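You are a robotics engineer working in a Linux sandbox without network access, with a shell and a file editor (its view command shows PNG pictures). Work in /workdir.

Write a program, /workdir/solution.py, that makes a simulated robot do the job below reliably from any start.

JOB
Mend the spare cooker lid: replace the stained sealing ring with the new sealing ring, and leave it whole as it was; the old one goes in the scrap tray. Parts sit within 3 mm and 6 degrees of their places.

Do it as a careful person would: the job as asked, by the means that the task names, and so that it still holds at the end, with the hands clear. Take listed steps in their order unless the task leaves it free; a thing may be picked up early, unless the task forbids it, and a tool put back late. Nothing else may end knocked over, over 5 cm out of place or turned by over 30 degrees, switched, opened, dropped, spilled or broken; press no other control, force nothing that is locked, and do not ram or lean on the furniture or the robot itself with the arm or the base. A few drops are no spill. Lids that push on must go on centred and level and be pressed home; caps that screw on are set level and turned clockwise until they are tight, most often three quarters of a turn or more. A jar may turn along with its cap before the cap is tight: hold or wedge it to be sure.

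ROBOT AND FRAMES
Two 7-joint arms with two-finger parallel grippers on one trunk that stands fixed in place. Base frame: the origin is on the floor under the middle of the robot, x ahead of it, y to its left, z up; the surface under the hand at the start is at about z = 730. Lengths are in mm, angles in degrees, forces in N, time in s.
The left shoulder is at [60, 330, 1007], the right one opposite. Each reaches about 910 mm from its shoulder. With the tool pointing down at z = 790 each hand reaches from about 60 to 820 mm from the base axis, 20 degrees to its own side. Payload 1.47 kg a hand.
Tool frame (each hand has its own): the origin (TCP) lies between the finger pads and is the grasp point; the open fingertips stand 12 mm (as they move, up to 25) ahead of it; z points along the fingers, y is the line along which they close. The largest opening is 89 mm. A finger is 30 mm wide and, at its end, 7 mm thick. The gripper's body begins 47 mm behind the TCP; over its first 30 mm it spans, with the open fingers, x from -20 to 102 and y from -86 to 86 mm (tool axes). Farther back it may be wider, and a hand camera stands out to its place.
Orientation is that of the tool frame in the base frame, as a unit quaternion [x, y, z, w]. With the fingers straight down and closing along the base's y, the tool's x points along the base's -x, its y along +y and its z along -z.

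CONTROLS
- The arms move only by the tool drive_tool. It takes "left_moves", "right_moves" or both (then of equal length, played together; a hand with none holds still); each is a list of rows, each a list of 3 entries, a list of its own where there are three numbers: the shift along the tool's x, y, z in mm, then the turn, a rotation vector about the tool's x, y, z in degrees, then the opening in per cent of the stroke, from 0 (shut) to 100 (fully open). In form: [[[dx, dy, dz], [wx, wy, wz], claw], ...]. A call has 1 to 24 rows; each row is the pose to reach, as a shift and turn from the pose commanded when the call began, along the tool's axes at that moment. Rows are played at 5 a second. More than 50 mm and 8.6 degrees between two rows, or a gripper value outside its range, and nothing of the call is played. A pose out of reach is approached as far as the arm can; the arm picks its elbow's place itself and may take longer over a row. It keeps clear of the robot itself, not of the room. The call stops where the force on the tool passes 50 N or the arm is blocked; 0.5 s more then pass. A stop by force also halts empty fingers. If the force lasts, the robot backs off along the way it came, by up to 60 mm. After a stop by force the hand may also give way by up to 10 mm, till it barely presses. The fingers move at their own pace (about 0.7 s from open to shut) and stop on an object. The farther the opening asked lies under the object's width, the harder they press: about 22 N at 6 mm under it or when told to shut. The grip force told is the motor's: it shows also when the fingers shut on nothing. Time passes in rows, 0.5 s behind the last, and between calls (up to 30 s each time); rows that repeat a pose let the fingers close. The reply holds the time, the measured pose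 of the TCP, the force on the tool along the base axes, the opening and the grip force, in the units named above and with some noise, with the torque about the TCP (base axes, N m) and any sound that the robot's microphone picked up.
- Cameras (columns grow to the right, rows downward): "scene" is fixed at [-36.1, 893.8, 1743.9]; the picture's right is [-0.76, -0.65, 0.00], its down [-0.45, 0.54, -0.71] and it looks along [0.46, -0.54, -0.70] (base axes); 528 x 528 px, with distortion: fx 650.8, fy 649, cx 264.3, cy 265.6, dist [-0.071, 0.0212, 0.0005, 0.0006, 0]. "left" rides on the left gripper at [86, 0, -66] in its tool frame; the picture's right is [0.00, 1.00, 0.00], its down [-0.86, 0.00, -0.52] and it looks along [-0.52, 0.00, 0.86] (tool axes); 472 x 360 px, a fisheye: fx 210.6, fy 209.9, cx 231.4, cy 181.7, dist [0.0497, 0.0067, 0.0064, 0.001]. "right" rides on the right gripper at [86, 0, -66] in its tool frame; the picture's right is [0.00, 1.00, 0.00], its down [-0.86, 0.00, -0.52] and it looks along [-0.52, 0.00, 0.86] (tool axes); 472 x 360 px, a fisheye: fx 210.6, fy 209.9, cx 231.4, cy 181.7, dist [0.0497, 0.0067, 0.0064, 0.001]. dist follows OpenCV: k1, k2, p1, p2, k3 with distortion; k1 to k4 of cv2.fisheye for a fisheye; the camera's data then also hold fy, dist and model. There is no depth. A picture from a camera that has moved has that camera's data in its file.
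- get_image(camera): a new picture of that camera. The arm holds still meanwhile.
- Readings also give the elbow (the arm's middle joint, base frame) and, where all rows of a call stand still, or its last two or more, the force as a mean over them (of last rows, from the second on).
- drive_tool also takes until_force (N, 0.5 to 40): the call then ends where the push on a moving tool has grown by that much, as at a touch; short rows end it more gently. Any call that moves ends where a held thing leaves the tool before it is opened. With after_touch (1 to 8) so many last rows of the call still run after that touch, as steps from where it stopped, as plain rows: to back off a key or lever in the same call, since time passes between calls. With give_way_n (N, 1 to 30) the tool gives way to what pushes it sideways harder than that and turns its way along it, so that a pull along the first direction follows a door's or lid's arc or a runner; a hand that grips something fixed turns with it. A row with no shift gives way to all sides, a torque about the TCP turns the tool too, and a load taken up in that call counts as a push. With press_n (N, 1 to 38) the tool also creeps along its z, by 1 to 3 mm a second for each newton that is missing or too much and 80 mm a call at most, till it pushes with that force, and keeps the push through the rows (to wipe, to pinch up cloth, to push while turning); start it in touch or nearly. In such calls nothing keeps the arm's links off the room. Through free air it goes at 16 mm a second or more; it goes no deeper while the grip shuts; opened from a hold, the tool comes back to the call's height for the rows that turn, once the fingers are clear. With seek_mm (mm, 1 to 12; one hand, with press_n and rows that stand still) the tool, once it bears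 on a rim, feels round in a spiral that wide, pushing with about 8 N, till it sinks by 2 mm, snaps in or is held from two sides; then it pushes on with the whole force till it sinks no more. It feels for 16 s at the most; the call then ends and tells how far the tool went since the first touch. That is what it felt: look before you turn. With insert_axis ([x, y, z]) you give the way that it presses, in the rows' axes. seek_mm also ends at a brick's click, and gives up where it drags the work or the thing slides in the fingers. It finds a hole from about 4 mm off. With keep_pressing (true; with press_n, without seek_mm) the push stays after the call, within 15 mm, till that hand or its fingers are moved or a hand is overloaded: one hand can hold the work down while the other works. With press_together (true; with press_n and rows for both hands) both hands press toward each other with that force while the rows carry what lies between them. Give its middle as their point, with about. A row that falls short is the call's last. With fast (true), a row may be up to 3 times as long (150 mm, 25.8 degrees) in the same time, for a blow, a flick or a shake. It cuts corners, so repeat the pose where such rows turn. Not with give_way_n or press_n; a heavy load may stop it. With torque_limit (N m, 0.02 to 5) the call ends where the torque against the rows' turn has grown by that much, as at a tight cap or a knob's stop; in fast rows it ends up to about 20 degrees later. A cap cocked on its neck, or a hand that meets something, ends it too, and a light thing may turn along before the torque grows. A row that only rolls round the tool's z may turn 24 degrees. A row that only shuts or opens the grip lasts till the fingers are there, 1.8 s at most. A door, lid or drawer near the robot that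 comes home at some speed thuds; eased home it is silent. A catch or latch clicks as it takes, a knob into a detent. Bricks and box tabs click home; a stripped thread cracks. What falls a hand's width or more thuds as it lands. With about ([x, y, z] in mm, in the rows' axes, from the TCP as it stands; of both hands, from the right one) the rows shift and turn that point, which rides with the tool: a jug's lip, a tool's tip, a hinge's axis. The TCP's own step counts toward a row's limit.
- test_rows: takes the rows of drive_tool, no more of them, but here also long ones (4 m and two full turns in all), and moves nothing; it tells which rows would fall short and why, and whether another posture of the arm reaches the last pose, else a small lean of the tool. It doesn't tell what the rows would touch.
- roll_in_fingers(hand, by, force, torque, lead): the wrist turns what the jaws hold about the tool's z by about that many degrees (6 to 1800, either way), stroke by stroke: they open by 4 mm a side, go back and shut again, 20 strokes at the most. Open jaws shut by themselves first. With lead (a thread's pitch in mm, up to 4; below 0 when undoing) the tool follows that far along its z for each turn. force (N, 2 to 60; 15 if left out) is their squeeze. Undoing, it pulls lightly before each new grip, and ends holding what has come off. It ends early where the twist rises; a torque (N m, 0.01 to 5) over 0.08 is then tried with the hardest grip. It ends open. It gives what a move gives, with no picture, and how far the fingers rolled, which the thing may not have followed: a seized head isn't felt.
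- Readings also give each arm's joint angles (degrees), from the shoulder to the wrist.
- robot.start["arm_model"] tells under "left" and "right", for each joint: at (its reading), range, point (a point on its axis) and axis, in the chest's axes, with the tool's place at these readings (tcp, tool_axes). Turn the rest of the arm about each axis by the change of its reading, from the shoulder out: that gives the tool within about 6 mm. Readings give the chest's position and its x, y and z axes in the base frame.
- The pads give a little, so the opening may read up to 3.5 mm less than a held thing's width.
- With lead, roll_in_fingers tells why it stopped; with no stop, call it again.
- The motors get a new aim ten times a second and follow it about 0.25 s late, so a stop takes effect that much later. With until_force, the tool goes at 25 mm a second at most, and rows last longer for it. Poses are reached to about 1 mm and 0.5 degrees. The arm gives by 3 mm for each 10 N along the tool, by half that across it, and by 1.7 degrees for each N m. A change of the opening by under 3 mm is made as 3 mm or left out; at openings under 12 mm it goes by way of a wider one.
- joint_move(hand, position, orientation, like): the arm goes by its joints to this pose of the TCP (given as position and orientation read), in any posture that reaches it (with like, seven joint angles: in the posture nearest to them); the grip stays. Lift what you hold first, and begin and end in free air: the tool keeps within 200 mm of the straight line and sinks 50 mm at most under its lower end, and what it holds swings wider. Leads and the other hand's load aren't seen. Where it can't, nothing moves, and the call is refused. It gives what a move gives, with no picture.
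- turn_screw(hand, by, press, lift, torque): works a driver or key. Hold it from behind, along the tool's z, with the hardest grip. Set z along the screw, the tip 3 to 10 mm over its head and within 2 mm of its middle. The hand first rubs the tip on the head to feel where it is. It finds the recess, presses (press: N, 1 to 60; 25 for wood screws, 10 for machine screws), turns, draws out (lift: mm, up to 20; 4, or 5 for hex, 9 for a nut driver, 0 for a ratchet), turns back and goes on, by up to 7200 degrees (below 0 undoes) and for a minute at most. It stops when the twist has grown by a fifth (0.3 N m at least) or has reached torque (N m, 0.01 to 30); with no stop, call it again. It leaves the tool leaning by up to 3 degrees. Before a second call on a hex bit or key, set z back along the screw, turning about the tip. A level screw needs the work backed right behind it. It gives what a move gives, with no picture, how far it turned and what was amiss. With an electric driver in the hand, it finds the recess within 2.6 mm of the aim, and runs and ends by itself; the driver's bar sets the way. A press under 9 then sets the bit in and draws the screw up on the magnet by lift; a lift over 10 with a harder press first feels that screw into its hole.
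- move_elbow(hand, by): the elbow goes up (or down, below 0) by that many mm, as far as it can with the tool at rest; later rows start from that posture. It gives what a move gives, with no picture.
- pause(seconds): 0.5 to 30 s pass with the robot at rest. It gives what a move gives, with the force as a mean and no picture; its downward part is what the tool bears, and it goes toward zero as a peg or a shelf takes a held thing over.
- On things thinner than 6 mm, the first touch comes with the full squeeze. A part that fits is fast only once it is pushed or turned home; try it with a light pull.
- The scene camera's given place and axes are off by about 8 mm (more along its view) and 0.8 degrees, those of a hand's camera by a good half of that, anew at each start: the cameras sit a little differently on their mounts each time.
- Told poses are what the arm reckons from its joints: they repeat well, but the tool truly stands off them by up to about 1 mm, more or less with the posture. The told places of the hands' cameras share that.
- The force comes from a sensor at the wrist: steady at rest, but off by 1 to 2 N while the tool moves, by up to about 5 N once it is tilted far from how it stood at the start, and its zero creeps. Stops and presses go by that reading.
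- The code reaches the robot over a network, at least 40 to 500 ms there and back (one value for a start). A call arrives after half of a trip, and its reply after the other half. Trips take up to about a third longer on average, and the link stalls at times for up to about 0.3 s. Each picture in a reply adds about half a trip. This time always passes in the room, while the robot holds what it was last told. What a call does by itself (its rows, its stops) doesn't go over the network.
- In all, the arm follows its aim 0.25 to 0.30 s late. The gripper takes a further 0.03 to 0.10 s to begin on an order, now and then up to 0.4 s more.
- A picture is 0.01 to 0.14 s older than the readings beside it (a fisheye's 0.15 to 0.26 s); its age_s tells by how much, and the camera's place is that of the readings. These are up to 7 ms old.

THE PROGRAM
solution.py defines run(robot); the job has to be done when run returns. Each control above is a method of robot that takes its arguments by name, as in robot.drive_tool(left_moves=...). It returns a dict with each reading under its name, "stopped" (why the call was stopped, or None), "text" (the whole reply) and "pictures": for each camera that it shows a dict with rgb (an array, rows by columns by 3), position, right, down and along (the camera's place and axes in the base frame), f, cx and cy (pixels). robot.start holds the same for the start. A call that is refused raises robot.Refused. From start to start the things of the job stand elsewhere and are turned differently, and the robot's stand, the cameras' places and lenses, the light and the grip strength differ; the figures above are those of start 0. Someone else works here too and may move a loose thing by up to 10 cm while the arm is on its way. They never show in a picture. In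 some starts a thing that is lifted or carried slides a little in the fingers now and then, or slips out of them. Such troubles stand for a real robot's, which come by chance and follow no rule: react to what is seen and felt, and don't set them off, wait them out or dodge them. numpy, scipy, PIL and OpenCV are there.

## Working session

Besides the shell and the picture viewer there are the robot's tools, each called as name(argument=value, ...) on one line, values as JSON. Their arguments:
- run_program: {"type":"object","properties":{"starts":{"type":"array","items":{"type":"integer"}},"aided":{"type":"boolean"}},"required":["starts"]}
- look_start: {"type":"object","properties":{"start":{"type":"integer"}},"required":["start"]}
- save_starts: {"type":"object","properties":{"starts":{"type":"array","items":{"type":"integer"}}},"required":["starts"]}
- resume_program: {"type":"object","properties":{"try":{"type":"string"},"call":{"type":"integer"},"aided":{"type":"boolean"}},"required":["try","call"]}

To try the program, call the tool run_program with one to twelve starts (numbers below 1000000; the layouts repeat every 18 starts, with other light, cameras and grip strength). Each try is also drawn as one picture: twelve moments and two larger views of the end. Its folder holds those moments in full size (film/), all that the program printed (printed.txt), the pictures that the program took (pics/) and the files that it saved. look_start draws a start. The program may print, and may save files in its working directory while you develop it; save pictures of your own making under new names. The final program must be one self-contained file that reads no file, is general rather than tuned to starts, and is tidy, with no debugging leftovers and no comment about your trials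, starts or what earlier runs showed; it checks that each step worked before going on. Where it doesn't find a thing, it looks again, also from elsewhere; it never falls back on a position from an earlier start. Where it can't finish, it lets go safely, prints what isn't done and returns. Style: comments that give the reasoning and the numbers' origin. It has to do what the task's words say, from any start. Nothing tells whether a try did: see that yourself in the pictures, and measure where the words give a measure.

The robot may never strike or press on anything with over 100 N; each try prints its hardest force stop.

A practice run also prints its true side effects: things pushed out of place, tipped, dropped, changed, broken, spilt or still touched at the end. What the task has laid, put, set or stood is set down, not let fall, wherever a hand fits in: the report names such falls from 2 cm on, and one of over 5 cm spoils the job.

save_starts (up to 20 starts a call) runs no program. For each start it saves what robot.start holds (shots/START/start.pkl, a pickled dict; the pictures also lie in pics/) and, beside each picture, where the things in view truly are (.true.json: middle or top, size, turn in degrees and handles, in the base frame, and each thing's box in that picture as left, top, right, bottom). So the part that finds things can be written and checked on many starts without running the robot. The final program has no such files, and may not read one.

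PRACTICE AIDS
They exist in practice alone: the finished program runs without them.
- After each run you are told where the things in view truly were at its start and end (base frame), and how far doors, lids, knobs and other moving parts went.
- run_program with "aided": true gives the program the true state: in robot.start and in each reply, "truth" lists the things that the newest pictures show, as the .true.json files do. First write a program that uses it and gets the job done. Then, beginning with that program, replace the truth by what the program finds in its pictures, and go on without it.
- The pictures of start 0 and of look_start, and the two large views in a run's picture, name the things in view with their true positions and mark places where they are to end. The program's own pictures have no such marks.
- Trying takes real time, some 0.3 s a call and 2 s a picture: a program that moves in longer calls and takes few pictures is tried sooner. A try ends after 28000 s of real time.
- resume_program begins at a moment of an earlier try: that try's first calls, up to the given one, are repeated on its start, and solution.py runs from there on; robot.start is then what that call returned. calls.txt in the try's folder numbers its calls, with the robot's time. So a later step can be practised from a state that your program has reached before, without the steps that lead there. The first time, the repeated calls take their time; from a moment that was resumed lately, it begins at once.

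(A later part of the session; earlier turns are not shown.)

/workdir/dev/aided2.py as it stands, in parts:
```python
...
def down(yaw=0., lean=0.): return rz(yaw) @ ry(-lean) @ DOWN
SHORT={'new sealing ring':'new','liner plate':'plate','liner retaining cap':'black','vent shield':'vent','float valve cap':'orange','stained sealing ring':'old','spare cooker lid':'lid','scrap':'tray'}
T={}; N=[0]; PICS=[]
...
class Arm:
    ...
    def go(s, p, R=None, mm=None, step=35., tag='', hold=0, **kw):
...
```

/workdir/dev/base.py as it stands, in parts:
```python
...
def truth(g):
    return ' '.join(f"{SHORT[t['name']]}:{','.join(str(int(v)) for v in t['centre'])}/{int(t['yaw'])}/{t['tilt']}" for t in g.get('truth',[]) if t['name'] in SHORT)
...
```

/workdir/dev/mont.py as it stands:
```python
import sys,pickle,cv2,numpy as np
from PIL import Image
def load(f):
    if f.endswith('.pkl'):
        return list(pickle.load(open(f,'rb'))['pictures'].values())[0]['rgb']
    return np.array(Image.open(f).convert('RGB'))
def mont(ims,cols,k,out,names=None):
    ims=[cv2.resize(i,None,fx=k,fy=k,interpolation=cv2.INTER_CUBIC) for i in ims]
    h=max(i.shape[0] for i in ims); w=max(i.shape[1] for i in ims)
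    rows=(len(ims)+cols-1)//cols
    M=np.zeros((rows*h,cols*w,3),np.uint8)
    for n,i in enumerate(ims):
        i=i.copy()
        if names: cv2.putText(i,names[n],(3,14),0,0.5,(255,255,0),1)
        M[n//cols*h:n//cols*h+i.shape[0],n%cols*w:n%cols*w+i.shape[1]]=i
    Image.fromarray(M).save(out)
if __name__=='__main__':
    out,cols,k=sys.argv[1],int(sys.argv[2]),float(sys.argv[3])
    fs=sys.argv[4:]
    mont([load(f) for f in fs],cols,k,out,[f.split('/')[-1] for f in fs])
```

```bash
cd /workdir; cat > src/a_vision.py <<'E'
"""Mend the spare cooker lid: swap its stained sealing ring for the new one.

The lid lies inside up. Its ring is held down by the liner plate, and the plate by three caps that click onto
pins. So the caps and the plate are parked on the table, the stained ring goes to the scrap tray, and the new
ring, the plate and the caps go on in the order that the card behind the lid shows.

Everything is found with the hand cameras, by fitting the outline of a part to the edges in a picture. A part is
looked at just before it is gripped, in the hand just before it is set, and after it has been let go. Whenever
that look, the grip or the force disagrees with the plan, the part is searched for and the step begins anew.

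Lengths are in mm, angles in degrees, forces in N. A pose is a 4 x 4 matrix in the base frame.
"""
import copy
import math

import cv2
import numpy as np
from scipy.spatial.transform import Rotation

# ---------------------------------------------------------------------------------------------------------------
# The parts. Sizes are measured with the hand cameras and the fingertips. Each part's own origin is the middle of
# its underside; that of the lid lies on the table, under its centre pin.
# ---------------------------------------------------------------------------------------------------------------
TITLES = {'lid': 'lid', 'tray': 'scrap tray', 'old': 'stained ring', 'new': 'new ring', 'plate': 'liner plate',
          'black': 'retaining cap', 'vent': 'vent shield', 'orange': 'float valve cap'}
CAPS = {'orange': (8, 16), 'vent': (15, 19), 'black': (13, 20)}  # radius, height
RINGS = ('old', 'new')
VENT, FLOAT = (0, 56), (40, -40)  # where the vent pipe and the float pin stand in the lid
SEATS = {'old': (0, 0, 58), 'new': (0, 0, 58), 'plate': (0, 0, 74),
         'black': (0, 0, 93), 'vent': (*VENT, 77), 'orange': (*FLOAT, 77)}
PIN = {'old': 8, 'new': 8, 'plate': 32, 'black': 13, 'vent': 13, 'orange': 10}  # height of its guide over a seat
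WIDTH = {'old': 12, 'new': 12, 'plate': 34, 'black': 26, 'vent': 30, 'orange': 16}  # where the fingers take it
COLOUR = {'lid': 'metal', 'tray': 'red', 'old': 'brown', 'new': 'blue', 'plate': 'metal',
          'black': 'black', 'vent': 'metal', 'orange': 'orange'}
# Bodies as hollow cylinders: inner radius, outer radius, bottom, top, x, y. The tray's are square.
SOLIDS = {'lid': [(0, 120, 0, 58, 0, 0), (113, 120, 58, 65, 0, 0), (83, 86, 58, 66, 0, 0),
                  (0, 11, 58, 74, 0, 0), (0, 4, 74, 106, 0, 0), (0, 9, 58, 74, *VENT), (0, 6, 74, 90, *VENT),
                  (0, 6, 58, 74, *FLOAT), (0, 3, 74, 87, *FLOAT)],
          'tray': [(0, 115, 0, 4, 0, 0), (111, 115, 4, 20, 0, 0)],
          'plate': [(0, 94, 0, 3, 0, 0), (0, 17, 3, 19, 0, 0)],
          **{name: [(88, 100, 0, 16, 0, 0)] for name in RINGS},
          **{name: [(0, r, 0, h, 0, 0)] for name, (r, h) in CAPS.items()}}
TABLE_Z = 730.0  # the task's "about"; a touch of the lid gives the true height
STROKE = 88.8    # the opening that 100 per cent gives

UP = np.array([0.0, 0.0, 1.0])


class Mishap(Exception):
    """A step did not go as planned; it can be tried again."""


class GiveUp(Exception):
    """The job can't be finished."""


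# ---------------------------------------------------------------------------------------------------------------
# Geometry
# ---------------------------------------------------------------------------------------------------------------
def unit(v):
    return v / (np.linalg.norm(v, axis=-1, keepdims=True) + 1e-12)


def wrap(angle):
    return (angle + 180) % 360 - 180


def turn(vector):
    """Rotation matrix of a rotation vector."""
    return cv2.Rodrigues(np.radians(np.asarray(vector, float)))[0]


def rotvec(matrix):
    return Rotation.from_matrix(matrix).as_rotvec(degrees=True)


def pose(position=(0, 0, 0), axes=np.eye(3)):
    T = np.eye(4)
    T[:3, :3], T[:3, 3] = axes, position
    return T


def inv(T):
    return np.linalg.inv(T)


def apply(T, points):
    """Points moved by a pose, or by each of a stack of poses."""
    shift = T[..., None, :3, 3] if T.ndim > 2 else T[:3, 3]
    return np.asarray(points, float) @ np.swapaxes(T[..., :3, :3], -1, -2) + shift


def nudged(T, step):
    """T shifted by step[:3] and turned about its own origin by step[3:6], both in the base axes."""
    return pose(T[:3, 3] + step[:3], turn(step[3:6]) @ T[:3, :3])


def raised(T, by):
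    return pose(by * UP) @ T


def spun(T, angle):
    """T turned about its own z."""
    return T @ pose(axes=turn(angle * UP))


def apart(A, B):
    return float(np.linalg.norm(A[:3, 3] - B[:3, 3]))


def tilt(T):
    return math.degrees(math.acos(np.clip(T[2, 2], -1, 1)))


def levelled(T, z):
    """T stood upright at height z."""
    swing = unit(np.cross(T[:3, 2], UP)) * tilt(T)
    return pose([*T[:2, 3], z], turn(swing) @ T[:3, :3])


def circle(count):
    a = (np.arange(count) + 0.5) * 2 * np.pi / count
    return np.stack([np.cos(a), np.sin(a), 0 * a], -1)


def box(xs, ys, zs):
    return np.array([[x, y, z] for x in xs for y in ys for z in zs], float)


def fingertip(opening):
    """How far the fingertips stand ahead of the TCP (felt on the table); the linkage swings them forward."""
    return float(np.interp(opening, [0, 20, 40, 60, 89], [24.8, 25.8, 24.5, 21.5, 12.8]))


def lumps(name):
    """The part as convex heaps of points, in its own frame."""
    if name == 'tray':
        return [box((-115, 0, 115), (-115, 0, 115), (0, 20))]
    rim, heaps = circle(36), []
    for inner, outer, low, high, x, y in SOLIDS[name]:
        points = np.stack([r * rim + [x, y, z] for r in (inner, outer) for z in (low, high)], 1)
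        pieces = [points[[i - 1, i]] for i in range(36)] if name in RINGS else [points]
        heaps += [piece.reshape(-1, 3) for piece in pieces]
    return heaps


# ---------------------------------------------------------------------------------------------------------------
# Pictures
# ---------------------------------------------------------------------------------------------------------------
# Hues as (log R/G, log G/B) less the table's, and how far they spread. Taking the table's off removes the
# camera's colour cast, and ratios don't change with the light or in a shadow.
HUES = {'table': (0.0, 0.0, 0.12), 'metal': (-0.17, -0.31, 0.17), 'orange': (0.47, 0.40, 0.28),
        'red': (0.68, -0.22, 0.30)}
WOOD = (0.15, 0.29)  # the table's own hue under a neutral light


def ramp(value, zero, one):
    return np.clip((value - zero) / (one - zero), 0, 1)


class View:
    """A picture of a hand camera, with the pose that it was taken from."""

    def __init__(self, picture, tool, mount, opening):
        self.lens, self.tool, self.camera = picture, tool, tool @ mount
        rgb = picture['rgb'].astype(np.float32)
        self.root = np.sqrt(cv2.GaussianBlur(rgb, (0, 0), 0.6) + 8)  # the root evens out the grain
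        soft = np.log(cv2.GaussianBlur(rgb, (0, 0), 0.8) + 3)
        self.light = np.exp(soft.mean(-1))
        self.clear = self.past_fingers(opening)
        hue = np.stack([soft[..., 0] - soft[..., 1], soft[..., 1] - soft[..., 2]], -1)
        seen = hue[(self.clear > 0) & (self.light > 40) & (rgb.max(-1) < 245)]
        wood = np.float32(WOOD)
        for width in (0.14, 0.1, 0.07, 0.07):  # close in on the commonest hue near it
            near = seen[np.linalg.norm(seen - wood, axis=1) < width]
            if len(near) > 500:
                wood = np.median(near, 0)
        self.hue, self.maps = hue - wood, {}

    @property
    def eye(self):
        return self.camera[:3, 3]

    def project(self, points):
        """Pixels of points, by OpenCV's fisheye model."""
        q = (points - self.eye) @ self.camera[:3, :3]
        r = np.hypot(q[..., 0], q[..., 1]) + 1e-9
        a = np.minimum(np.arctan2(r, q[..., 2]), 1.6)
        lens, k, a2 = self.lens, self.lens['dist'], a * a
        scale = a * (1 + a2 * (k[0] + a2 * (k[1] + a2 * (k[2] + a2 * k[3])))) / r
        return q[..., :2] * scale[..., None] * [lens['f'], lens['fy']] + [lens['cx'], lens['cy']]

    def blot(self, mask, points):
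        cv2.fillConvexPoly(mask, cv2.convexHull(np.round(self.project(points)).astype(np.int32)), 0)

    def past_fingers(self, opening):
        """Mask of the pixels that show the room: inside the image circle, past the housing and the fingers."""
        mask = np.zeros(self.light.shape, np.float32)
        cv2.circle(mask, (int(self.lens['cx']), int(self.lens['cy'])), int(1.17 * self.lens['f']), 1, -1)
        mask[:3], mask[-48:], mask[:, :3], mask[:, -3:] = 0, 0, 0, 0
        half, tip = opening / 2, fingertip(opening)
        pad = np.vstack([box((-16, 16), (half - 0.5, half + 8), [tip + 1]),
                         box((-16, 16), (half - 0.5, half + 15), [tip - 40])])
        link = np.vstack([box((-16, 16), (half + 2, half + 22), [tip - 36]),
                          box((-16, 16), (half + 2, half / 2 + 58), [-52])])
        for side in (-1, 1):
            for piece in (pad, link):
                self.blot(mask, apply(self.tool, piece * [1, side, 1]))
        return mask

    def without(self, things):
        """The view with these things (name: pose) masked out, as they hide what is behind them."""
        view, free = copy.copy(self), np.ones_like(self.clear)
        for name, T in things.items():
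            for heap in lumps(name):
                self.blot(free, apply(T, heap))
        view.clear = self.clear * cv2.erode(free, np.ones((5, 5), np.uint8))
        return view

    def in_tool(self):
        """The view in the tool's frame, for a thing in the hand."""
        view = copy.copy(self)
        view.tool, view.camera = pose(), inv(self.tool) @ self.camera
        return view

    def like(self, colour):
        """How well each pixel fits a colour, from 0 to 1."""
        if colour not in self.maps:
            if colour in HUES:
                *middle, width = HUES[colour]
                value = ramp(np.linalg.norm(self.hue - np.float32(middle), axis=-1) / width, 1.33, 0.67)
            elif colour == 'blue':  # by the lack of red alone, which holds where the picture is overexposed
                value = ramp(self.hue[..., 0], -0.26, -0.36)
            elif colour == 'black':  # the black cap has half the table's brightness, metal more than the table
                value = self.like('metal') * ramp(self.light / self.table_light(), 0.9, 0.7)
            elif colour == 'brown':  # the stained ring has nearly the table's hue, but is darker
                value = ramp(np.linalg.norm(self.hue - np.float32([0.08, 0.03]), axis=-1), 0.27, 0.17)
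                value *= 0.4 + 0.6 * ramp(self.light / self.table_light(), 0.95, 0.75)
            else:
                value = np.ones_like(self.light)
            self.maps[colour] = value.astype(np.float32)
        return self.maps[colour]

    def table_light(self):
        """The table's brightness around each pixel."""
        weight = self.like('table') * self.clear
        small = [cv2.resize(m, None, fx=0.125, fy=0.125, interpolation=cv2.INTER_AREA)
                 for m in (weight * self.light, weight)]
        total, count = (cv2.GaussianBlur(m, (0, 0), 5) for m in small)
        overall = (total.sum() + 1) / (count.sum() + 0.01)
        return cv2.resize((total + 0.01 * overall) / (count + 0.01), self.light.shape[::-1])

    @staticmethod
    def sample(image, pixels):
        flat = pixels.reshape(-1, 2).astype(np.float32)
        rows = np.resize(flat, (len(flat) // 512 + 1, 512, 2))  # remap wants a map of picture size
        values = cv2.remap(image, rows, None, cv2.INTER_LINEAR).reshape(-1, *image.shape[2:])
        return values[:len(flat)].reshape(pixels.shape[:-1] + image.shape[2:])

    def match(self, T, curve, reach):
        """For each visible point of a curve, the best edge within reach (pixels) across it.

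        Returns the points, the normals and the edges' places in the picture, and the trust in each edge."""
        points, along, outward, cue = curve
        here, ahead, beside = self.project(apply(T, [points, points + 0.1 * along, points + 0.1 * outward]))
        normal = unit((ahead - here)[:, ::-1] * [1, -1])
        normal *= np.sign(((beside - here) * normal).sum(1))[:, None]
        visible = self.sample(self.clear, here[:, None] + normal[:, None] * [[-1.5], [1.5]]).min(1) > 0.99
        points, here, normal = points[visible], here[visible], normal[visible]
        steps = np.arange(-reach - 2, reach + 2.1, 0.5)
        line = here[:, None] + steps[:, None] * normal[:, None]
        colour = self.sample(self.root, line)
        if cue == 'groove':  # a dark line: darker than both its sides
            grey = colour.sum(-1)
            left, right = grey[:, :-6], grey[:, 6:]
            strength = np.minimum(left, right) / 4 + (left + right) / 8 - grey[:, 3:-3] / 2
            suits = np.ones_like(strength)
        else:  # a step, the better for having the part's colour inside and another outside
            strength = np.linalg.norm(colour[:, 4:-2] - colour[:, 2:-4], axis=-1)
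            alike = self.sample(self.like(cue), line)
            suits = (0.15 + 0.85 * alike[:, :-6]) * (1 - 0.7 * alike[:, 6:] * (cue != 'any'))
        middle, offsets = strength[:, 1:-1], steps[4:-4]
        peak = (middle >= strength[:, :-2]) & (middle > strength[:, 2:]) & (middle > 0.22)  # over the grain
        merit = peak * np.minimum(middle, 2) * suits[:, 1:-1] / (1 + (offsets / reach) ** 2)
        merit *= self.sample(self.clear, line[:, 4:-4]) > 0.99
        rows, best = np.arange(len(points)), merit.argmax(1)
        a, b, c = (strength[rows, best + i] for i in range(3))
        offset = offsets[best] + np.clip(0.25 * (c - a) / (np.abs(2 * b - a - c) + 1e-6), -0.25, 0.25)
        return points, normal, here + normal * offset[:, None], np.minimum(merit[rows, best] / 0.4, 1)


# ---------------------------------------------------------------------------------------------------------------
# Outlines, and fitting them. A curve is: points, their tangents, their outward directions, and a cue (the colour
# inside it). An outline is a function that gives a part's curves as seen from an eye, all in the part's frame.
# ---------------------------------------------------------------------------------------------------------------
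def hoop(r, z, count, cue, middle=(0, 0)):
    radial = circle(count)
    return r * radial + [*middle, z], np.cross(UP, radial), radial, cue


def silhouette(eye, profile, count, cue, sides=0):
    """The contour of a turned body with a convex profile of (radius, height) corners."""
    profile, radial, pieces = np.array(profile, float), circle(count), []
    normals = unit((np.roll(profile, -1, 0) - profile)[:, ::-1] * [1, -1])
    for i, (r, z) in enumerate(profile):
        if r > 0:  # a corner is on the contour where just one of its two faces looks at the eye
            points = r * radial + z * UP
            a, b = (n[0] * radial + n[1] * UP for n in (normals[i - 1], normals[i]))
            on = ((eye - points) * a).sum(1) * ((eye - points) * b).sum(1) < 0
            pieces.append((points[on], np.cross(UP, radial)[on], (a + b)[on]))
    r, distance = profile[:, 0].max(), math.hypot(*eye[:2])
    if sides and distance > 2.5 * r:  # the two straight flanks
        z = np.linspace(*profile[profile[:, 0] == r, 1], sides + 2)[1:-1, None]
        for sign in (-1, 1):
            a = math.atan2(eye[1], eye[0]) + sign * math.acos(r / distance)
            out = np.tile([math.cos(a), math.sin(a), 0], (sides, 1))
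            pieces.append((r * out + z * UP, np.tile(UP, (sides, 1)), out))
    return (*map(np.vstack, zip(*pieces)), cue)


def plate_holes(eye):
    return [hoop(7.1, 3, 24, 'any', VENT), hoop(4.3, 3, 16, 'any', FLOAT)]


def outline(name):
    def cap(eye):
        r, h = CAPS[name]
        profile = [(0, 0), (r, 0), (r, h - 2), (r - 0.6, h - 0.6), (r - 2, h), (0, h)]  # the top is rounded off
        curves = [silhouette(eye, profile, 40, 'any' if name == 'vent' else COLOUR[name], sides=5)]
        if name == 'vent' and eye[2] > h:  # its wall mirrors what it stands on; the flat top shows better
            points, along, out, _ = hoop(r - 1.7, h, 40, 'any')
            near = ((eye - points) * out).sum(1) > 0
            curves.append((points[near], along[near], out[near], 'any'))
        return curves

    def ring(eye):
        return [silhouette(eye, [(88, 0), (100, 0), (100, 16), (88, 16)], 120, COLOUR[name]),
                hoop(94, 16, 120, 'groove')]

    def plate(eye):
        return [silhouette(eye, [(0, 0), (94.2, 0), (94.2, 3), (0, 3)], 120, 'metal'), hoop(5, 19, 16, 'any')]

    def tray(eye):
        pieces, t = [], np.linspace(-95, 95, 25)[:, None]
        for out in ([1, 0, 0], [0, 1, 0], [-1, 0, 0], [0, -1, 0]):
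            along, z = np.cross(UP, out), 0 if eye @ out > 115 else 20
            pieces.append((115 * np.array(out) + t * along + z * UP, along + 0 * t, out + 0 * t))
        return [(*map(np.vstack, zip(*pieces)), 'red')]

    def lid(eye):
        points, along, out, cue = hoop(120.2, 65, 160, 'metal')
        top = ((eye - points) * out).sum(1) < 15  # elsewhere the outer wall shows below the rim
        return [(points[top], along[top], out[top], cue)]

    return cap if name in CAPS else ring if name in RINGS else {'plate': plate, 'tray': tray, 'lid': lid}[name]


def float_ball(eye):
    """The red ball that tops the float pin, in the lid's frame; its lower side merges with the stem."""
    middle = np.array([*FLOAT, 84.0])
    sight = unit(middle - eye)
    across = unit(np.cross(sight, UP + [0, 1e-3, 0]))
    out = circle(20)[:, :2] @ [across, np.cross(across, sight)]
    out = out[out[:, 2] > -0.25]
    return [(middle + 3.1 * out, np.cross(sight, out), out, 'red')]


def vent_bore(eye):
    return [hoop(2, 90, 14, 'any', VENT)]


def placed(shape, at):
    """An outline moved to a place in another part's frame."""
    return lambda eye: [(points + at, *rest) for points, *rest in shape(eye - at)]


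def joined(*shapes):
    return lambda eye: [curve for shape in shapes for curve in shape(eye)]


def edges(views, shape, T, reach):
    return [[np.concatenate(column) for column in
             zip(*(view.match(T, curve, reach) for curve in shape(apply(inv(T), view.eye))))] for view in views]


def misses(views, found, T):
    """How far the outline at T lies off the edges found for it, in pixels."""
    return np.concatenate([((view.project(apply(T, points)) - edge) * normal).sum(1)
                           for view, (points, normal, edge, _) in zip(views, found)])


def share(views, shape, T, least=8):
    """The share of the visible outline that has an edge within 0.9 pixels; 0 if too little of it is in view."""
    found = edges(views, shape, T, 1.5)
    trust = np.concatenate([f[3] for f in found])
    return float(np.mean(trust * (np.abs(misses(views, found, T)) < 0.9))) if len(trust) >= least else 0.0


def fit(views, shape, T, spread, reach=6, remount=False):
    """The pose near T at which an outline lies on the edges in the views.

    spread tells how far T may be off (shifts, then turns; 0 holds it). Edges are sought within a reach that
    shrinks from round to round, and those that disagree with the rest lose their weight. With remount, the
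    views' camera is moved on its mount as well; the task gives about 4 mm and 0.5 degrees for that."""
    spread = np.array([*spread, *([4, 4, 4, 0.6, 0.6, 0.6] if remount else [])], float)
    free, x = np.flatnonzero(spread), np.zeros(len(spread))
    cameras = [view.camera for view in views]

    def state(x):
        if remount:
            for view, camera in zip(views, cameras):
                view.camera = camera @ nudged(pose(), x[6:])
        return nudged(T, x)

    for reach in [r for r in (24, 16, 12, 9, 6, 4, 3, 2, 1.5, 1.5) if r <= reach]:
        found = edges(views, shape, state(x), reach)
        trust = np.concatenate([f[3] for f in found])
        miss = misses(views, found, state(x))
        slopes = np.stack([misses(views, found, state(x + 0.01 * np.eye(len(x))[i])) - miss for i in free], 1) * 100
        step = np.zeros(len(free))
        for scale in (1.0, 0.7, 0.5, 0.4):
            weight = trust / (1 + ((miss + slopes @ step) / (scale * reach)) ** 2) ** 2
            step = -np.linalg.solve(slopes.T @ (slopes * weight[:, None]) + np.diag(spread[free] ** -2),
                                    slopes.T @ (weight * miss) + x[free] / spread[free] ** 2)
        x[free] += step
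    return state(x)


def best_spin(views, shape, T, angles):
    """T turned about its axis by whichever of the angles puts most of the outline on edges."""
    return max((spun(T, angle) for angle in angles), key=lambda S: share(views, shape, S))
E
cat > dev/ds.py <<'E'
import sys,glob,pickle,os,time; sys.path[:0]=['src','dev']
import numpy as np, cv2
from mont import mont
np.set_printoptions(precision=2,suppress=True,linewidth=200)
for _f in sorted(glob.glob('src/*.py')): exec(compile(open(_f).read(),_f,'exec'))
RUNS=sorted(glob.glob('runs/010_*'))
NOM=pose([86,0,-66],np.array([[0,1,0],[-.8558,0,-.5173],[-.5173,0,.8558]]).T)
def raw(f): return pickle.load(open(f,'rb'))
def load(f,mounts=None):
    d=raw(f); m=d.get('mount',NOM) if mounts is None else mounts[d['side']]
    v=View(list(d['pictures'].values())[0],pose(d['p'],d['R']),m,d['w']); v.truth=d['truth']; v.side=d['side']; v.f=f; v.d=d; return v
BOT={'lid':57,'orange':8,'vent':9.7,'black':10,'plate':10,'new':8,'old':8,'tray':4}
def true(v,k):
    c,y,t=v.truth[k]; return pose(np.array(c)-[0,0,BOT[k]],turn([0,0,y+90]))
def diff(A,B): return np.r_[A[:3,3]-B[:3,3],rotvec(A[:3,:3]@B[:3,:3].T)]
def draw(v,items,k=2,crop=None,mask=False):
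    im=cv2.resize(v.lens['rgb'],None,fx=k,fy=k,interpolation=cv2.INTER_CUBIC)
    if mask:
        cs,_=cv2.findContours(cv2.resize(v.clear,None,fx=k,fy=k,interpolation=cv2.INTER_NEAREST).astype(np.uint8),cv2.RETR_LIST,cv2.CHAIN_APPROX_NONE); cv2.drawContours(im,cs,-1,(255,0,255),1)
    for shape,T in items:
        for o in shape(apply(inv(T),v.eye)):
            for u in v.project(apply(T,o[0])): 
                if np.abs(u).max()<1000: cv2.circle(im,tuple(int(x) for x in ((u+.5)*k-.5)*16),12,(0,255,0),-1,cv2.LINE_AA,4)
    if crop is not None:
        u=(v.project(np.array(crop[0],float))*k).astype(int); h=int(crop[1]*k); im=cv2.copyMakeBorder(im,h,h,h,h,0); u=np.clip(u,0,[int(472*k-1),int(360*k-1)]); im=im[u[1]:u[1]+2*h,u[0]:u[0]+2*h]
    return im
E
cat > dev/t1.py <<'E'
exec(open('dev/ds.py').read())
whole=joined(outline('lid'),lambda e:[hoop(94.2,77,120,'metal')],*[placed(outline(k),np.array(SEATS[k],float)) for k in ('orange','black')])
M={}; E=[]
for r in RUNS:
    M[r]={}
    for s in ('left','right'):
        vs=[load(f) for f in sorted(glob.glob(f'{r}/*cal{s[0]}?.pkl'))]; T=true(vs[0],'lid')
        Tf=fit(vs,whole,T,[5,5,.2,0,0,3],16,True); M[r][s]=inv(vs[0].tool)@vs[0].camera; E.append(np.r_[diff(Tf,T),share(vs,whole,Tf)])
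E=np.array(E); print(E.mean(0),E.std(0),E[:,-1].min())
pickle.dump(M,open('dev/mounts.pkl','wb'))
import collections
def stat(title,pat,idx,k,shape,spread,reach=6,hide=None,start=(1.5,-1.5,0,0,0,0),fails=.3):
    E=[]
    for r in RUNS:
        fs=sorted(glob.glob(f'{r}/*{pat}.pkl'))
        if len(fs)<(2 if idx else 1): continue
        v=load(fs[idx],M[r]); T=true(v,k)
        if hide: v=v.without({hide:true(v,hide)})
        Tf=fit([v],shape,nudged(T,np.array(start)),spread,reach); E.append(np.r_[diff(Tf,T),share([v],shape,Tf),share([v],shape,nudged(Tf,np.array([4,4,0,0,0,0])))])
    E=np.array(E); print(title.ljust(22),len(E),'mean',E.mean(0)[:6],'sd',E.std(0)[:6],'q',np.sort(E[:,6])[[0,1,len(E)//2]],'off',E[:,7].max().round(2))
for k in CAPS:
    for pat,i in (('pre',0),('pre',-1),('grip',0),('grip',-1),('over',0),('hover',0),('done',0),('done',-1)):
        stat(f'{k} {pat}{i}',f'{k}_{pat}',i,k,outline(k),[3,3,0,0,0,0])
for pat,i in (('pre',0),('pre',-1),('grip',-1),('over',-1),('hover',0),('done',0),('done',-1)): stat(f'plate {pat}{i}',f'plate_{pat}',i,'plate',joined(outline('plate'),plate_holes),[4,4,4,3,3,4],9)
for k in RINGS:
    for pat in ('pre','grip','over','hover','done'): stat(f'{k} {pat}',f'{k}_{pat}',0,k,outline(k),[4,4,4,3,3,0],9)
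bare=joined(outline('lid'),float_ball,vent_bore)
for pat,i,h in (('plate_pre',0,None),('old_pre',0,None),('new_done',0,None),('plate_done',-1,None),('black_over',-1,'black'),('vent_over',-1,'vent'),('plate_hover',0,'plate'),('new_hover',0,'new')): stat(f'lid {pat}',pat,i,'lid',bare,[3,3,0,0,0,2],6,h)
stat('lid orange','orange_over',-1,'lid',joined(outline('lid'),float_ball),[3,3,0,0,0,2],6,'orange')
for pat in ('old_over','old_done'): stat('tray',pat,0,'tray',outline('tray'),[5,5,0,0,0,4],9,'old')
E
time python3 dev/t1.py
```

```text
[ 0.11 -0.1   0.    0.    0.    0.08  0.91] [0.4  0.45 0.02 0.   0.   0.49 0.03] 0.8188132074347284
orange pre0            12 mean [0.18 0.26 0.   0.   0.   0.  ] sd [0.58 0.3  0.   0.   0.   0.  ] q [0.91 0.91 0.99] off 0.14
orange pre-1           10 mean [0.54 0.16 0.   0.   0.   0.  ] sd [0.77 0.37 0.   0.   0.   0.  ] q [0.79 0.87 0.98] off 0.15
orange grip0           12 mean [ 0.11 -0.03  0.    0.    0.    0.  ] sd [0.49 0.33 0.   0.   0.   0.  ] q [0.76 0.78 0.87] off 0.19
orange grip-1          10 mean [ 0.71 -0.24  0.    0.    0.    0.  ] sd [0.82 0.51 0.   0.   0.   0.  ] q [0.61 0.83 0.94] off 0.14
orange over0           12 mean [ 0.66 -0.36  0.    0.    0.    0.  ] sd [0.75 0.54 0.   0.   0.   0.  ] q [0.55 0.82 1.  ] off 0.22
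orange hover0          10 mean [ 0.81 -0.13  0.    0.    0.    0.  ] sd [0.86 0.25 0.   0.   0.   0.  ] q [0.61 0.66 0.81] off 0.18
orange done0           12 mean [0.46 0.06 0.   0.   0.   0.  ] sd [0.44 0.61 0.   0.   0.   0.  ] q [0.88 0.88 0.94] off 0.2
orange done-1          10 mean [0.26 0.07 0.   0.   0.   0.  ] sd [0.66 0.27 0.   0.   0.   0.  ] q [0.57 0.91 0.99] off 0.14
vent pre0              12 mean [0.38 0.05 0.   0.   0.   0.  ] sd [0.45 0.21 0.   0.   0.   0.  ] q [0.63 0.63 0.76] off 0.37
vent pre-1             10 mean [0.2  0.02 0.   0.   0.   0.  ] sd [0.52 0.4  0.   0.   0.   0.  ] q [0.71 0.76 0.81] off 0.38
vent grip0             12 mean [ 0.36 -0.14  0.    0.    0.    0.  ] sd [0.36 0.34 0.   0.   0.   0.  ] q [0.7  0.76 0.84] off 0.4
vent grip-1            10 mean [ 0.77 -0.01  0.    0.    0.    0.  ] sd [0.59 0.29 0.   0.   0.   0.  ] q [0.67 0.74 0.83] off 0.49
vent over0             12 mean [ 0.56 -0.3   0.    0.    0.    0.  ] sd [0.59 0.47 0.   0.   0.   0.  ] q [0.79 0.81 0.9 ] off 0.35
vent hover0            10 mean [0.41 0.09 0.   0.   0.   0.  ] sd [0.59 0.31 0.   0.   0.   0.  ] q [0.58 0.6  0.77] off 0.32
vent done0             12 mean [ 0.66 -0.12  0.    0.    0.    0.  ] sd [0.49 0.46 0.   0.   0.   0.  ] q [0.62 0.65 0.72] off 0.4
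vent done-1            10 mean [0.26 0.29 0.   0.   0.   0.  ] sd [0.74 0.38 0.   0.   0.   0.  ] q [0.59 0.68 0.76] off 0.37
black pre0             12 mean [ 0.65 -0.22  0.    0.    0.    0.  ] sd [1.09 0.8  0.   0.   0.   0.  ] q [0.44 0.44 0.83] off 0.34
black pre-1            11 mean [ 0.31 -0.11  0.    0.    0.    0.  ] sd [0.64 0.45 0.   0.   0.   0.  ] q [0.71 0.78 0.92] off 0.16
black grip0            12 mean [2.37 0.89 0.   0.   0.   0.  ] sd [0.73 1.64 0.   0.   0.   0.  ] q [0.33 0.35 0.38] off 0.13
black grip-1           11 mean [0.41 0.01 0.   0.   0.   0.  ] sd [0.65 0.46 0.   0.   0.   0.  ] q [0.78 0.79 1.  ] off 0.16
black over0            12 mean [ 0.64 -0.17  0.    0.    0.    0.  ] sd [0.54 0.3  0.   0.   0.   0.  ] q [0.36 0.44 0.58] off 0.13
black hover0           10 mean [ 0.98 -0.15  0.    0.    0.    0.  ] sd [1.05 0.88 0.   0.   0.   0.  ] q [0.58 0.66 0.91] off 0.15
black done0            12 mean [ 0.43 -0.1   0.    0.    0.    0.  ] sd [0.47 0.47 0.   0.   0.   0.  ] q [0.82 0.83 1.  ] off 0.23
black done-1           10 mean [ 1.08 -0.14  0.    0.    0.    0.  ] sd [1.35 0.67 0.   0.   0.   0.  ] q [0.36 0.4  0.78] off 0.33
plate pre0             12 mean [ 0.15  0.2   0.43 -0.7   1.28 -0.18] sd [0.54 0.31 0.52 0.72 0.65 0.5 ] q [0.82 0.82 0.87] off 0.41
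plate pre-1            11 mean [ 0.23  0.05 -0.29  0.03 -0.07 -0.03] sd [0.59 0.34 0.31 0.06 0.07 0.49] q [0.98 0.99 1.  ] off 0.17
plate grip-1           11 mean [ 0.25  0.08 -0.21  0.   -0.01 -0.11] sd [0.57 0.31 0.38 0.06 0.05 0.53] q [0.99 1.   1.  ] off 0.17
plate over-1           11 mean [ 0.2  -0.1   0.17 -0.07 -0.07 -0.13] sd [0.57 0.47 0.46 0.22 0.19 0.37] q [0.9  0.91 0.93] off 0.2
plate hover0           11 mean [ 0.14 -0.22  0.14 -0.05 -0.05 -0.09] sd [0.43 0.44 0.36 0.19 0.18 0.43] q [0.91 0.91 0.95] off 0.2
plate done0            11 mean [ 0.34  0.34 -0.58  0.11 -0.17 -0.03] sd [0.74 0.43 0.62 0.09 0.15 0.5 ] q [0.97 0.99 1.  ] off 0.23
plate done-1           11 mean [ 0.01 -0.25 -0.3  -0.32  0.83 -0.12] sd [0.58 0.3  0.88 0.83 1.05 0.58] q [0.75 0.81 0.86] off 0.21
old pre                11 mean [ 0.49 -0.09  1.02 -0.98 -0.92  0.  ] sd [0.52 0.72 0.55 0.16 0.34 0.  ] q [0.63 0.64 0.64] off 0.32
old grip               11 mean [ 0.5  -0.07  1.72 -0.71 -1.19 -0.  ] sd [0.41 0.49 0.81 0.33 0.53 0.  ] q [0.56 0.58 0.6 ] off 0.24
old over               11 mean [ 0.26  0.17  0.03  0.36 -0.19 -0.  ] sd [0.51 0.28 0.21 0.32 0.63 0.  ] q [0.75 0.75 0.79] off 0.27
old hover              11 mean [ 0.19  0.21 -0.04  0.24  0.05  0.  ] sd [0.79 0.45 0.45 0.4  0.63 0.  ] q [0.52 0.56 0.63] off 0.25
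old done               11 mean [-0.37  0.21 -0.81 -0.04 -0.09 -0.  ] sd [1.04 0.43 0.7  0.1  0.24 0.  ] q [0.72 0.76 0.79] off 0.27
new pre                11 mean [ 0.57 -0.65 -0.69  0.18 -0.16 -0.  ] sd [0.48 0.99 0.22 0.09 0.09 0.  ] q [0.78 0.82 0.85] off 0.12
new grip               11 mean [ 0.64 -0.74 -0.89 -0.3  -0.22  0.  ] sd [0.38 1.1  1.29 0.26 0.63 0.  ] q [0.7  0.73 0.78] off 0.14
new over               11 mean [ 0.8  -0.42 -0.38 -0.07 -0.51 -0.  ] sd [0.64 0.96 0.33 0.24 0.2  0.  ] q [0.67 0.68 0.73] off 0.12
new hover              11 mean [ 0.48 -0.79 -0.61 -0.29 -0.48 -0.  ] sd [0.44 0.99 0.46 0.25 0.17 0.  ] q [0.68 0.68 0.73] off 0.12
new done               11 mean [ 0.94 -0.32  0.04  1.72 -0.36  0.  ] sd [0.78 0.79 0.97 0.48 0.68 0.  ] q [0.5  0.56 0.63] off 0.4
lid plate_pre          12 mean [-0.09 -0.01  0.    0.    0.   -0.09] sd [0.57 0.33 0.   0.   0.   0.32] q [0.83 0.87 0.92] off 0.33
lid old_pre            11 mean [0.48 0.08 0.   0.   0.   0.28] sd [0.61 0.75 0.   0.   0.   0.3 ] q [0.53 0.68 0.71] off 0.26
lid new_done           11 mean [-0.12 -0.67  0.    0.    0.   -1.11] sd [1.11 0.52 0.   0.   0.   0.99] q [0.55 0.59 0.68] off 0.36
lid plate_done         11 mean [-0.45 -0.05  0.    0.    0.   -0.38] sd [0.82 0.54 0.   0.   0.   0.87] q [0.53 0.56 0.87] off 0.34
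lid black_over         11 mean [ 0.18  0.03  0.    0.    0.   -0.14] sd [0.59 1.17 0.   0.   0.   0.41] q [0.78 0.84 0.89] off 0.4
lid vent_over          10 mean [ 0.27  0.15  0.    0.    0.   -0.1 ] sd [0.67 0.65 0.   0.   0.   0.68] q [0.77 0.79 0.86] off 0.41
lid plate_hover        11 mean [-0.22 -0.03  0.    0.    0.    0.  ] sd [0.41 0.43 0.   0.   0.   0.  ] q [0.88 0.91 0.98] off 0.2
lid new_hover          11 mean [ 0.13 -0.58  0.    0.    0.   -0.84] sd [0.53 0.66 0.   0.   0.   1.01] q [0.61 0.77 0.8 ] off 0.38
lid orange             10 mean [0.15 0.37 0.   0.   0.   0.01] sd [0.52 1.12 0.   0.   0.   0.58] q [0.81 0.84 0.87] off 0.37
tray                   11 mean [-1.77 -0.    0.    0.    0.   -0.12] sd [0.61 0.69 0.   0.   0.   0.35] q [0.56 0.65 0.7 ] off 0.48
tray                   11 mean [-2.39 -0.21  0.    0.    0.   -0.14] sd [1.76 0.51 0.   0.   0.   0.38] q [0.47 0.52 0.54] off 0.46
real	0m40.769s
user	0m40.066s
sys	0m0.296s
```

```bash
cd /workdir; cat > dev/t6.py <<'E'
exec(open('dev/ds.py').read())
M=pickle.load(open('dev/mounts.pkl','rb'))
out=[]; r=RUNS[7]
for n,i,k,S,sp in (('plate_pre',0,'plate',outline('plate'),[3,3,0,0,0,0]),('new_done',0,'new',outline('new'),[3,3,0,0,0,0]),('old_done',0,'tray',outline('tray'),[3,3,0,0,0,2]),('old_over',0,'tray',outline('tray'),[3,3,0,0,0,2])):
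        f=sorted(glob.glob(f'{r}/*{n}.pkl'))[i]; v=load(f,M[r]); T=true(v,k)
        out.append(draw(v,[(S,T)],2))
mont(out,2,1,'v/a.png')
E
time python3 dev/t6.py
```

```text
real	0m2.279s
user	0m2.366s
sys	0m0.100s
```

View /workdir/v/a.png

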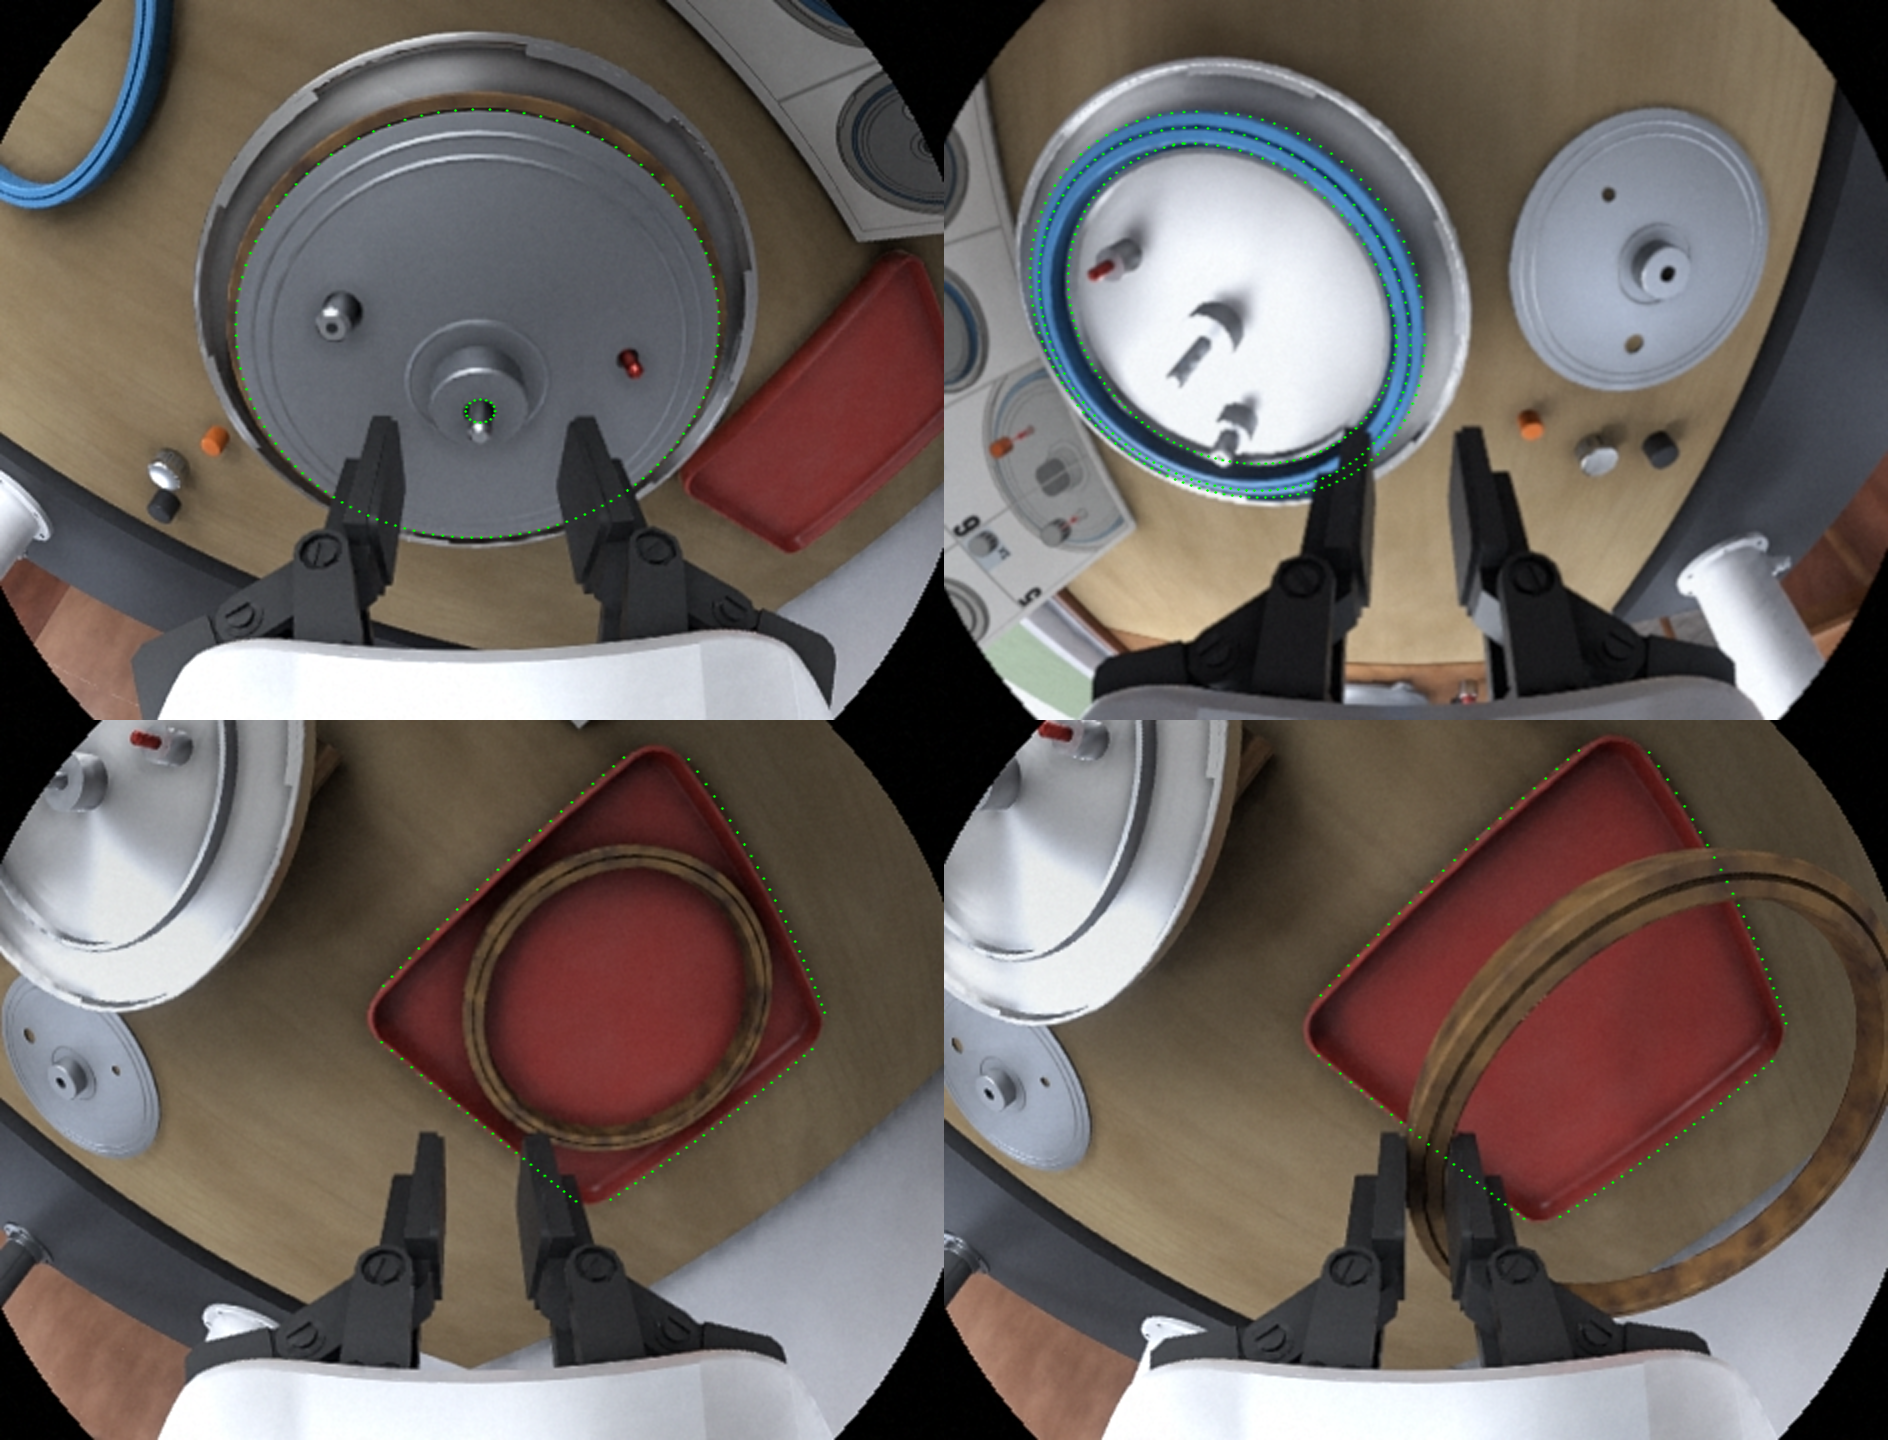

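```bash
cd /workdir; python3 - <<'E'
s=open('src/a_vision.py').read()
s=s.replace("""            elif colour == 'black':  # the black cap has half the table's brightness, metal more than the table
                value = self.like('metal') * ramp(self.light / self.table_light(), 0.9, 0.7)
""","""            elif colour == 'black':  # the black cap has under half the brightness of the table or of metal
                value = self.like('metal') * ramp(self.against(self.clear), 0.72, 0.55)
""")
s=s.replace("ramp(self.light / self.table_light(), 0.95, 0.75)","ramp(self.against(self.like('table') * self.clear), 0.95, 0.75)")
s=s.replace('''    def table_light(self):
        """The table's brightness around each pixel."""
        weight = self.like('table') * self.clear
''','''    def against(self, weight):
        """Each pixel's brightness against a weighted mean of its surroundings."""
''')
s=s.replace("return cv2.resize((total + 0.01 * overall)","return self.light / cv2.resize((total + 0.01 * overall)")
open('src/a_vision.py','w').write(s)
E
cat > dev/t9.py <<'E'
exec(open('dev/ds.py').read())
M=pickle.load(open('dev/mounts.pkl','rb'))
vs=[]
for r in RUNS:
    for pat in ('old_over','old_done','calr0','home'):
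        for f in glob.glob(f'{r}/*{pat}.pkl'):
            v=load(f,M[r]); 
            if v.side=='right' and 'tray' in v.truth: vs.append((v.without({'old':true(v,'old')}),true(v,'tray')))
for H in (112,113,114,115):
  for Z in (16,18,20):
    def tray(eye):
        pieces, t = [], np.linspace(-95, 95, 25)[:, None]
        for out in ([1, 0, 0], [0, 1, 0], [-1, 0, 0], [0, -1, 0]):
            along, z = np.cross(UP, out), 1 if eye @ out > H else Z
            pieces.append((H * np.array(out) + t * along + z * UP, along + 0 * t, out + 0 * t))
        return [(*map(np.vstack, zip(*pieces)), 'red')]
    E=[]
    for v,T in vs[::2]:
        Tf=fit([v],tray,T,[5,5,0,0,0,3],6); E.append([*diff(Tf,T)[:2],share([v],tray,Tf)])
    print(H,Z,np.mean(E,0),end=' | ')
  print()
E
python3 dev/t9.py; sed -i 's/^for k in CAPS:/for k in ["black"]:/' dev/t1.py; python3 dev/t1.py | grep -E "^black|^\["
```

```text
112 16 [2.46 0.97 0.55] | 112 18 [1.8  0.85 0.65] | 112 20 [1.03 1.23 0.8 ] | 
113 16 [1.52 0.03 0.63] | 113 18 [0.96 0.08 0.77] | 113 20 [0.82 0.58 0.85] | 
114 16 [ 0.79 -0.79  0.74] | 114 18 [ 0.74 -0.48  0.84] | 114 20 [ 0.49 -0.26  0.81] | 
115 16 [ 0.64 -1.6   0.82] | 115 18 [ 0.26 -1.27  0.83] | 115 20 [-0.68 -1.21  0.65] | 
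[ 0.11 -0.09  0.    0.    0.    0.08  0.91] [0.4  0.45 0.02 0.   0.   0.49 0.03] 0.8143112304031098
black pre0             12 mean [0.17 0.07 0.   0.   0.   0.  ] sd [0.45 0.27 0.   0.   0.   0.  ] q [0.61 0.8  0.9 ] off 0.34
black pre-1            11 mean [ 0.3 -0.1  0.   0.   0.   0. ] sd [0.64 0.44 0.   0.   0.   0.  ] q [0.67 0.78 0.92] off 0.17
black grip0            12 mean [2.57 0.61 0.   0.   0.   0.  ] sd [0.6  1.57 0.   0.   0.   0.  ] q [0.33 0.34 0.38] off 0.15
black grip-1           11 mean [0.42 0.01 0.   0.   0.   0.  ] sd [0.65 0.47 0.   0.   0.   0.  ] q [0.77 0.78 0.99] off 0.17
black over0            12 mean [ 0.72 -0.02  0.    0.    0.    0.  ] sd [0.52 0.42 0.   0.   0.   0.  ] q [0.38 0.41 0.6 ] off 0.12
black hover0           10 mean [ 0.99 -0.16  0.    0.    0.    0.  ] sd [1.12 0.88 0.   0.   0.   0.  ] q [0.45 0.66 0.92] off 0.15
black done0            12 mean [ 0.43 -0.11  0.    0.    0.    0.  ] sd [0.46 0.46 0.   0.   0.   0.  ] q [0.78 0.78 1.  ] off 0.23
black done-1           10 mean [ 0.46 -0.01  0.    0.    0.    0.  ] sd [0.63 0.41 0.   0.   0.   0.  ] q [0.61 0.65 0.83] off 0.35
```

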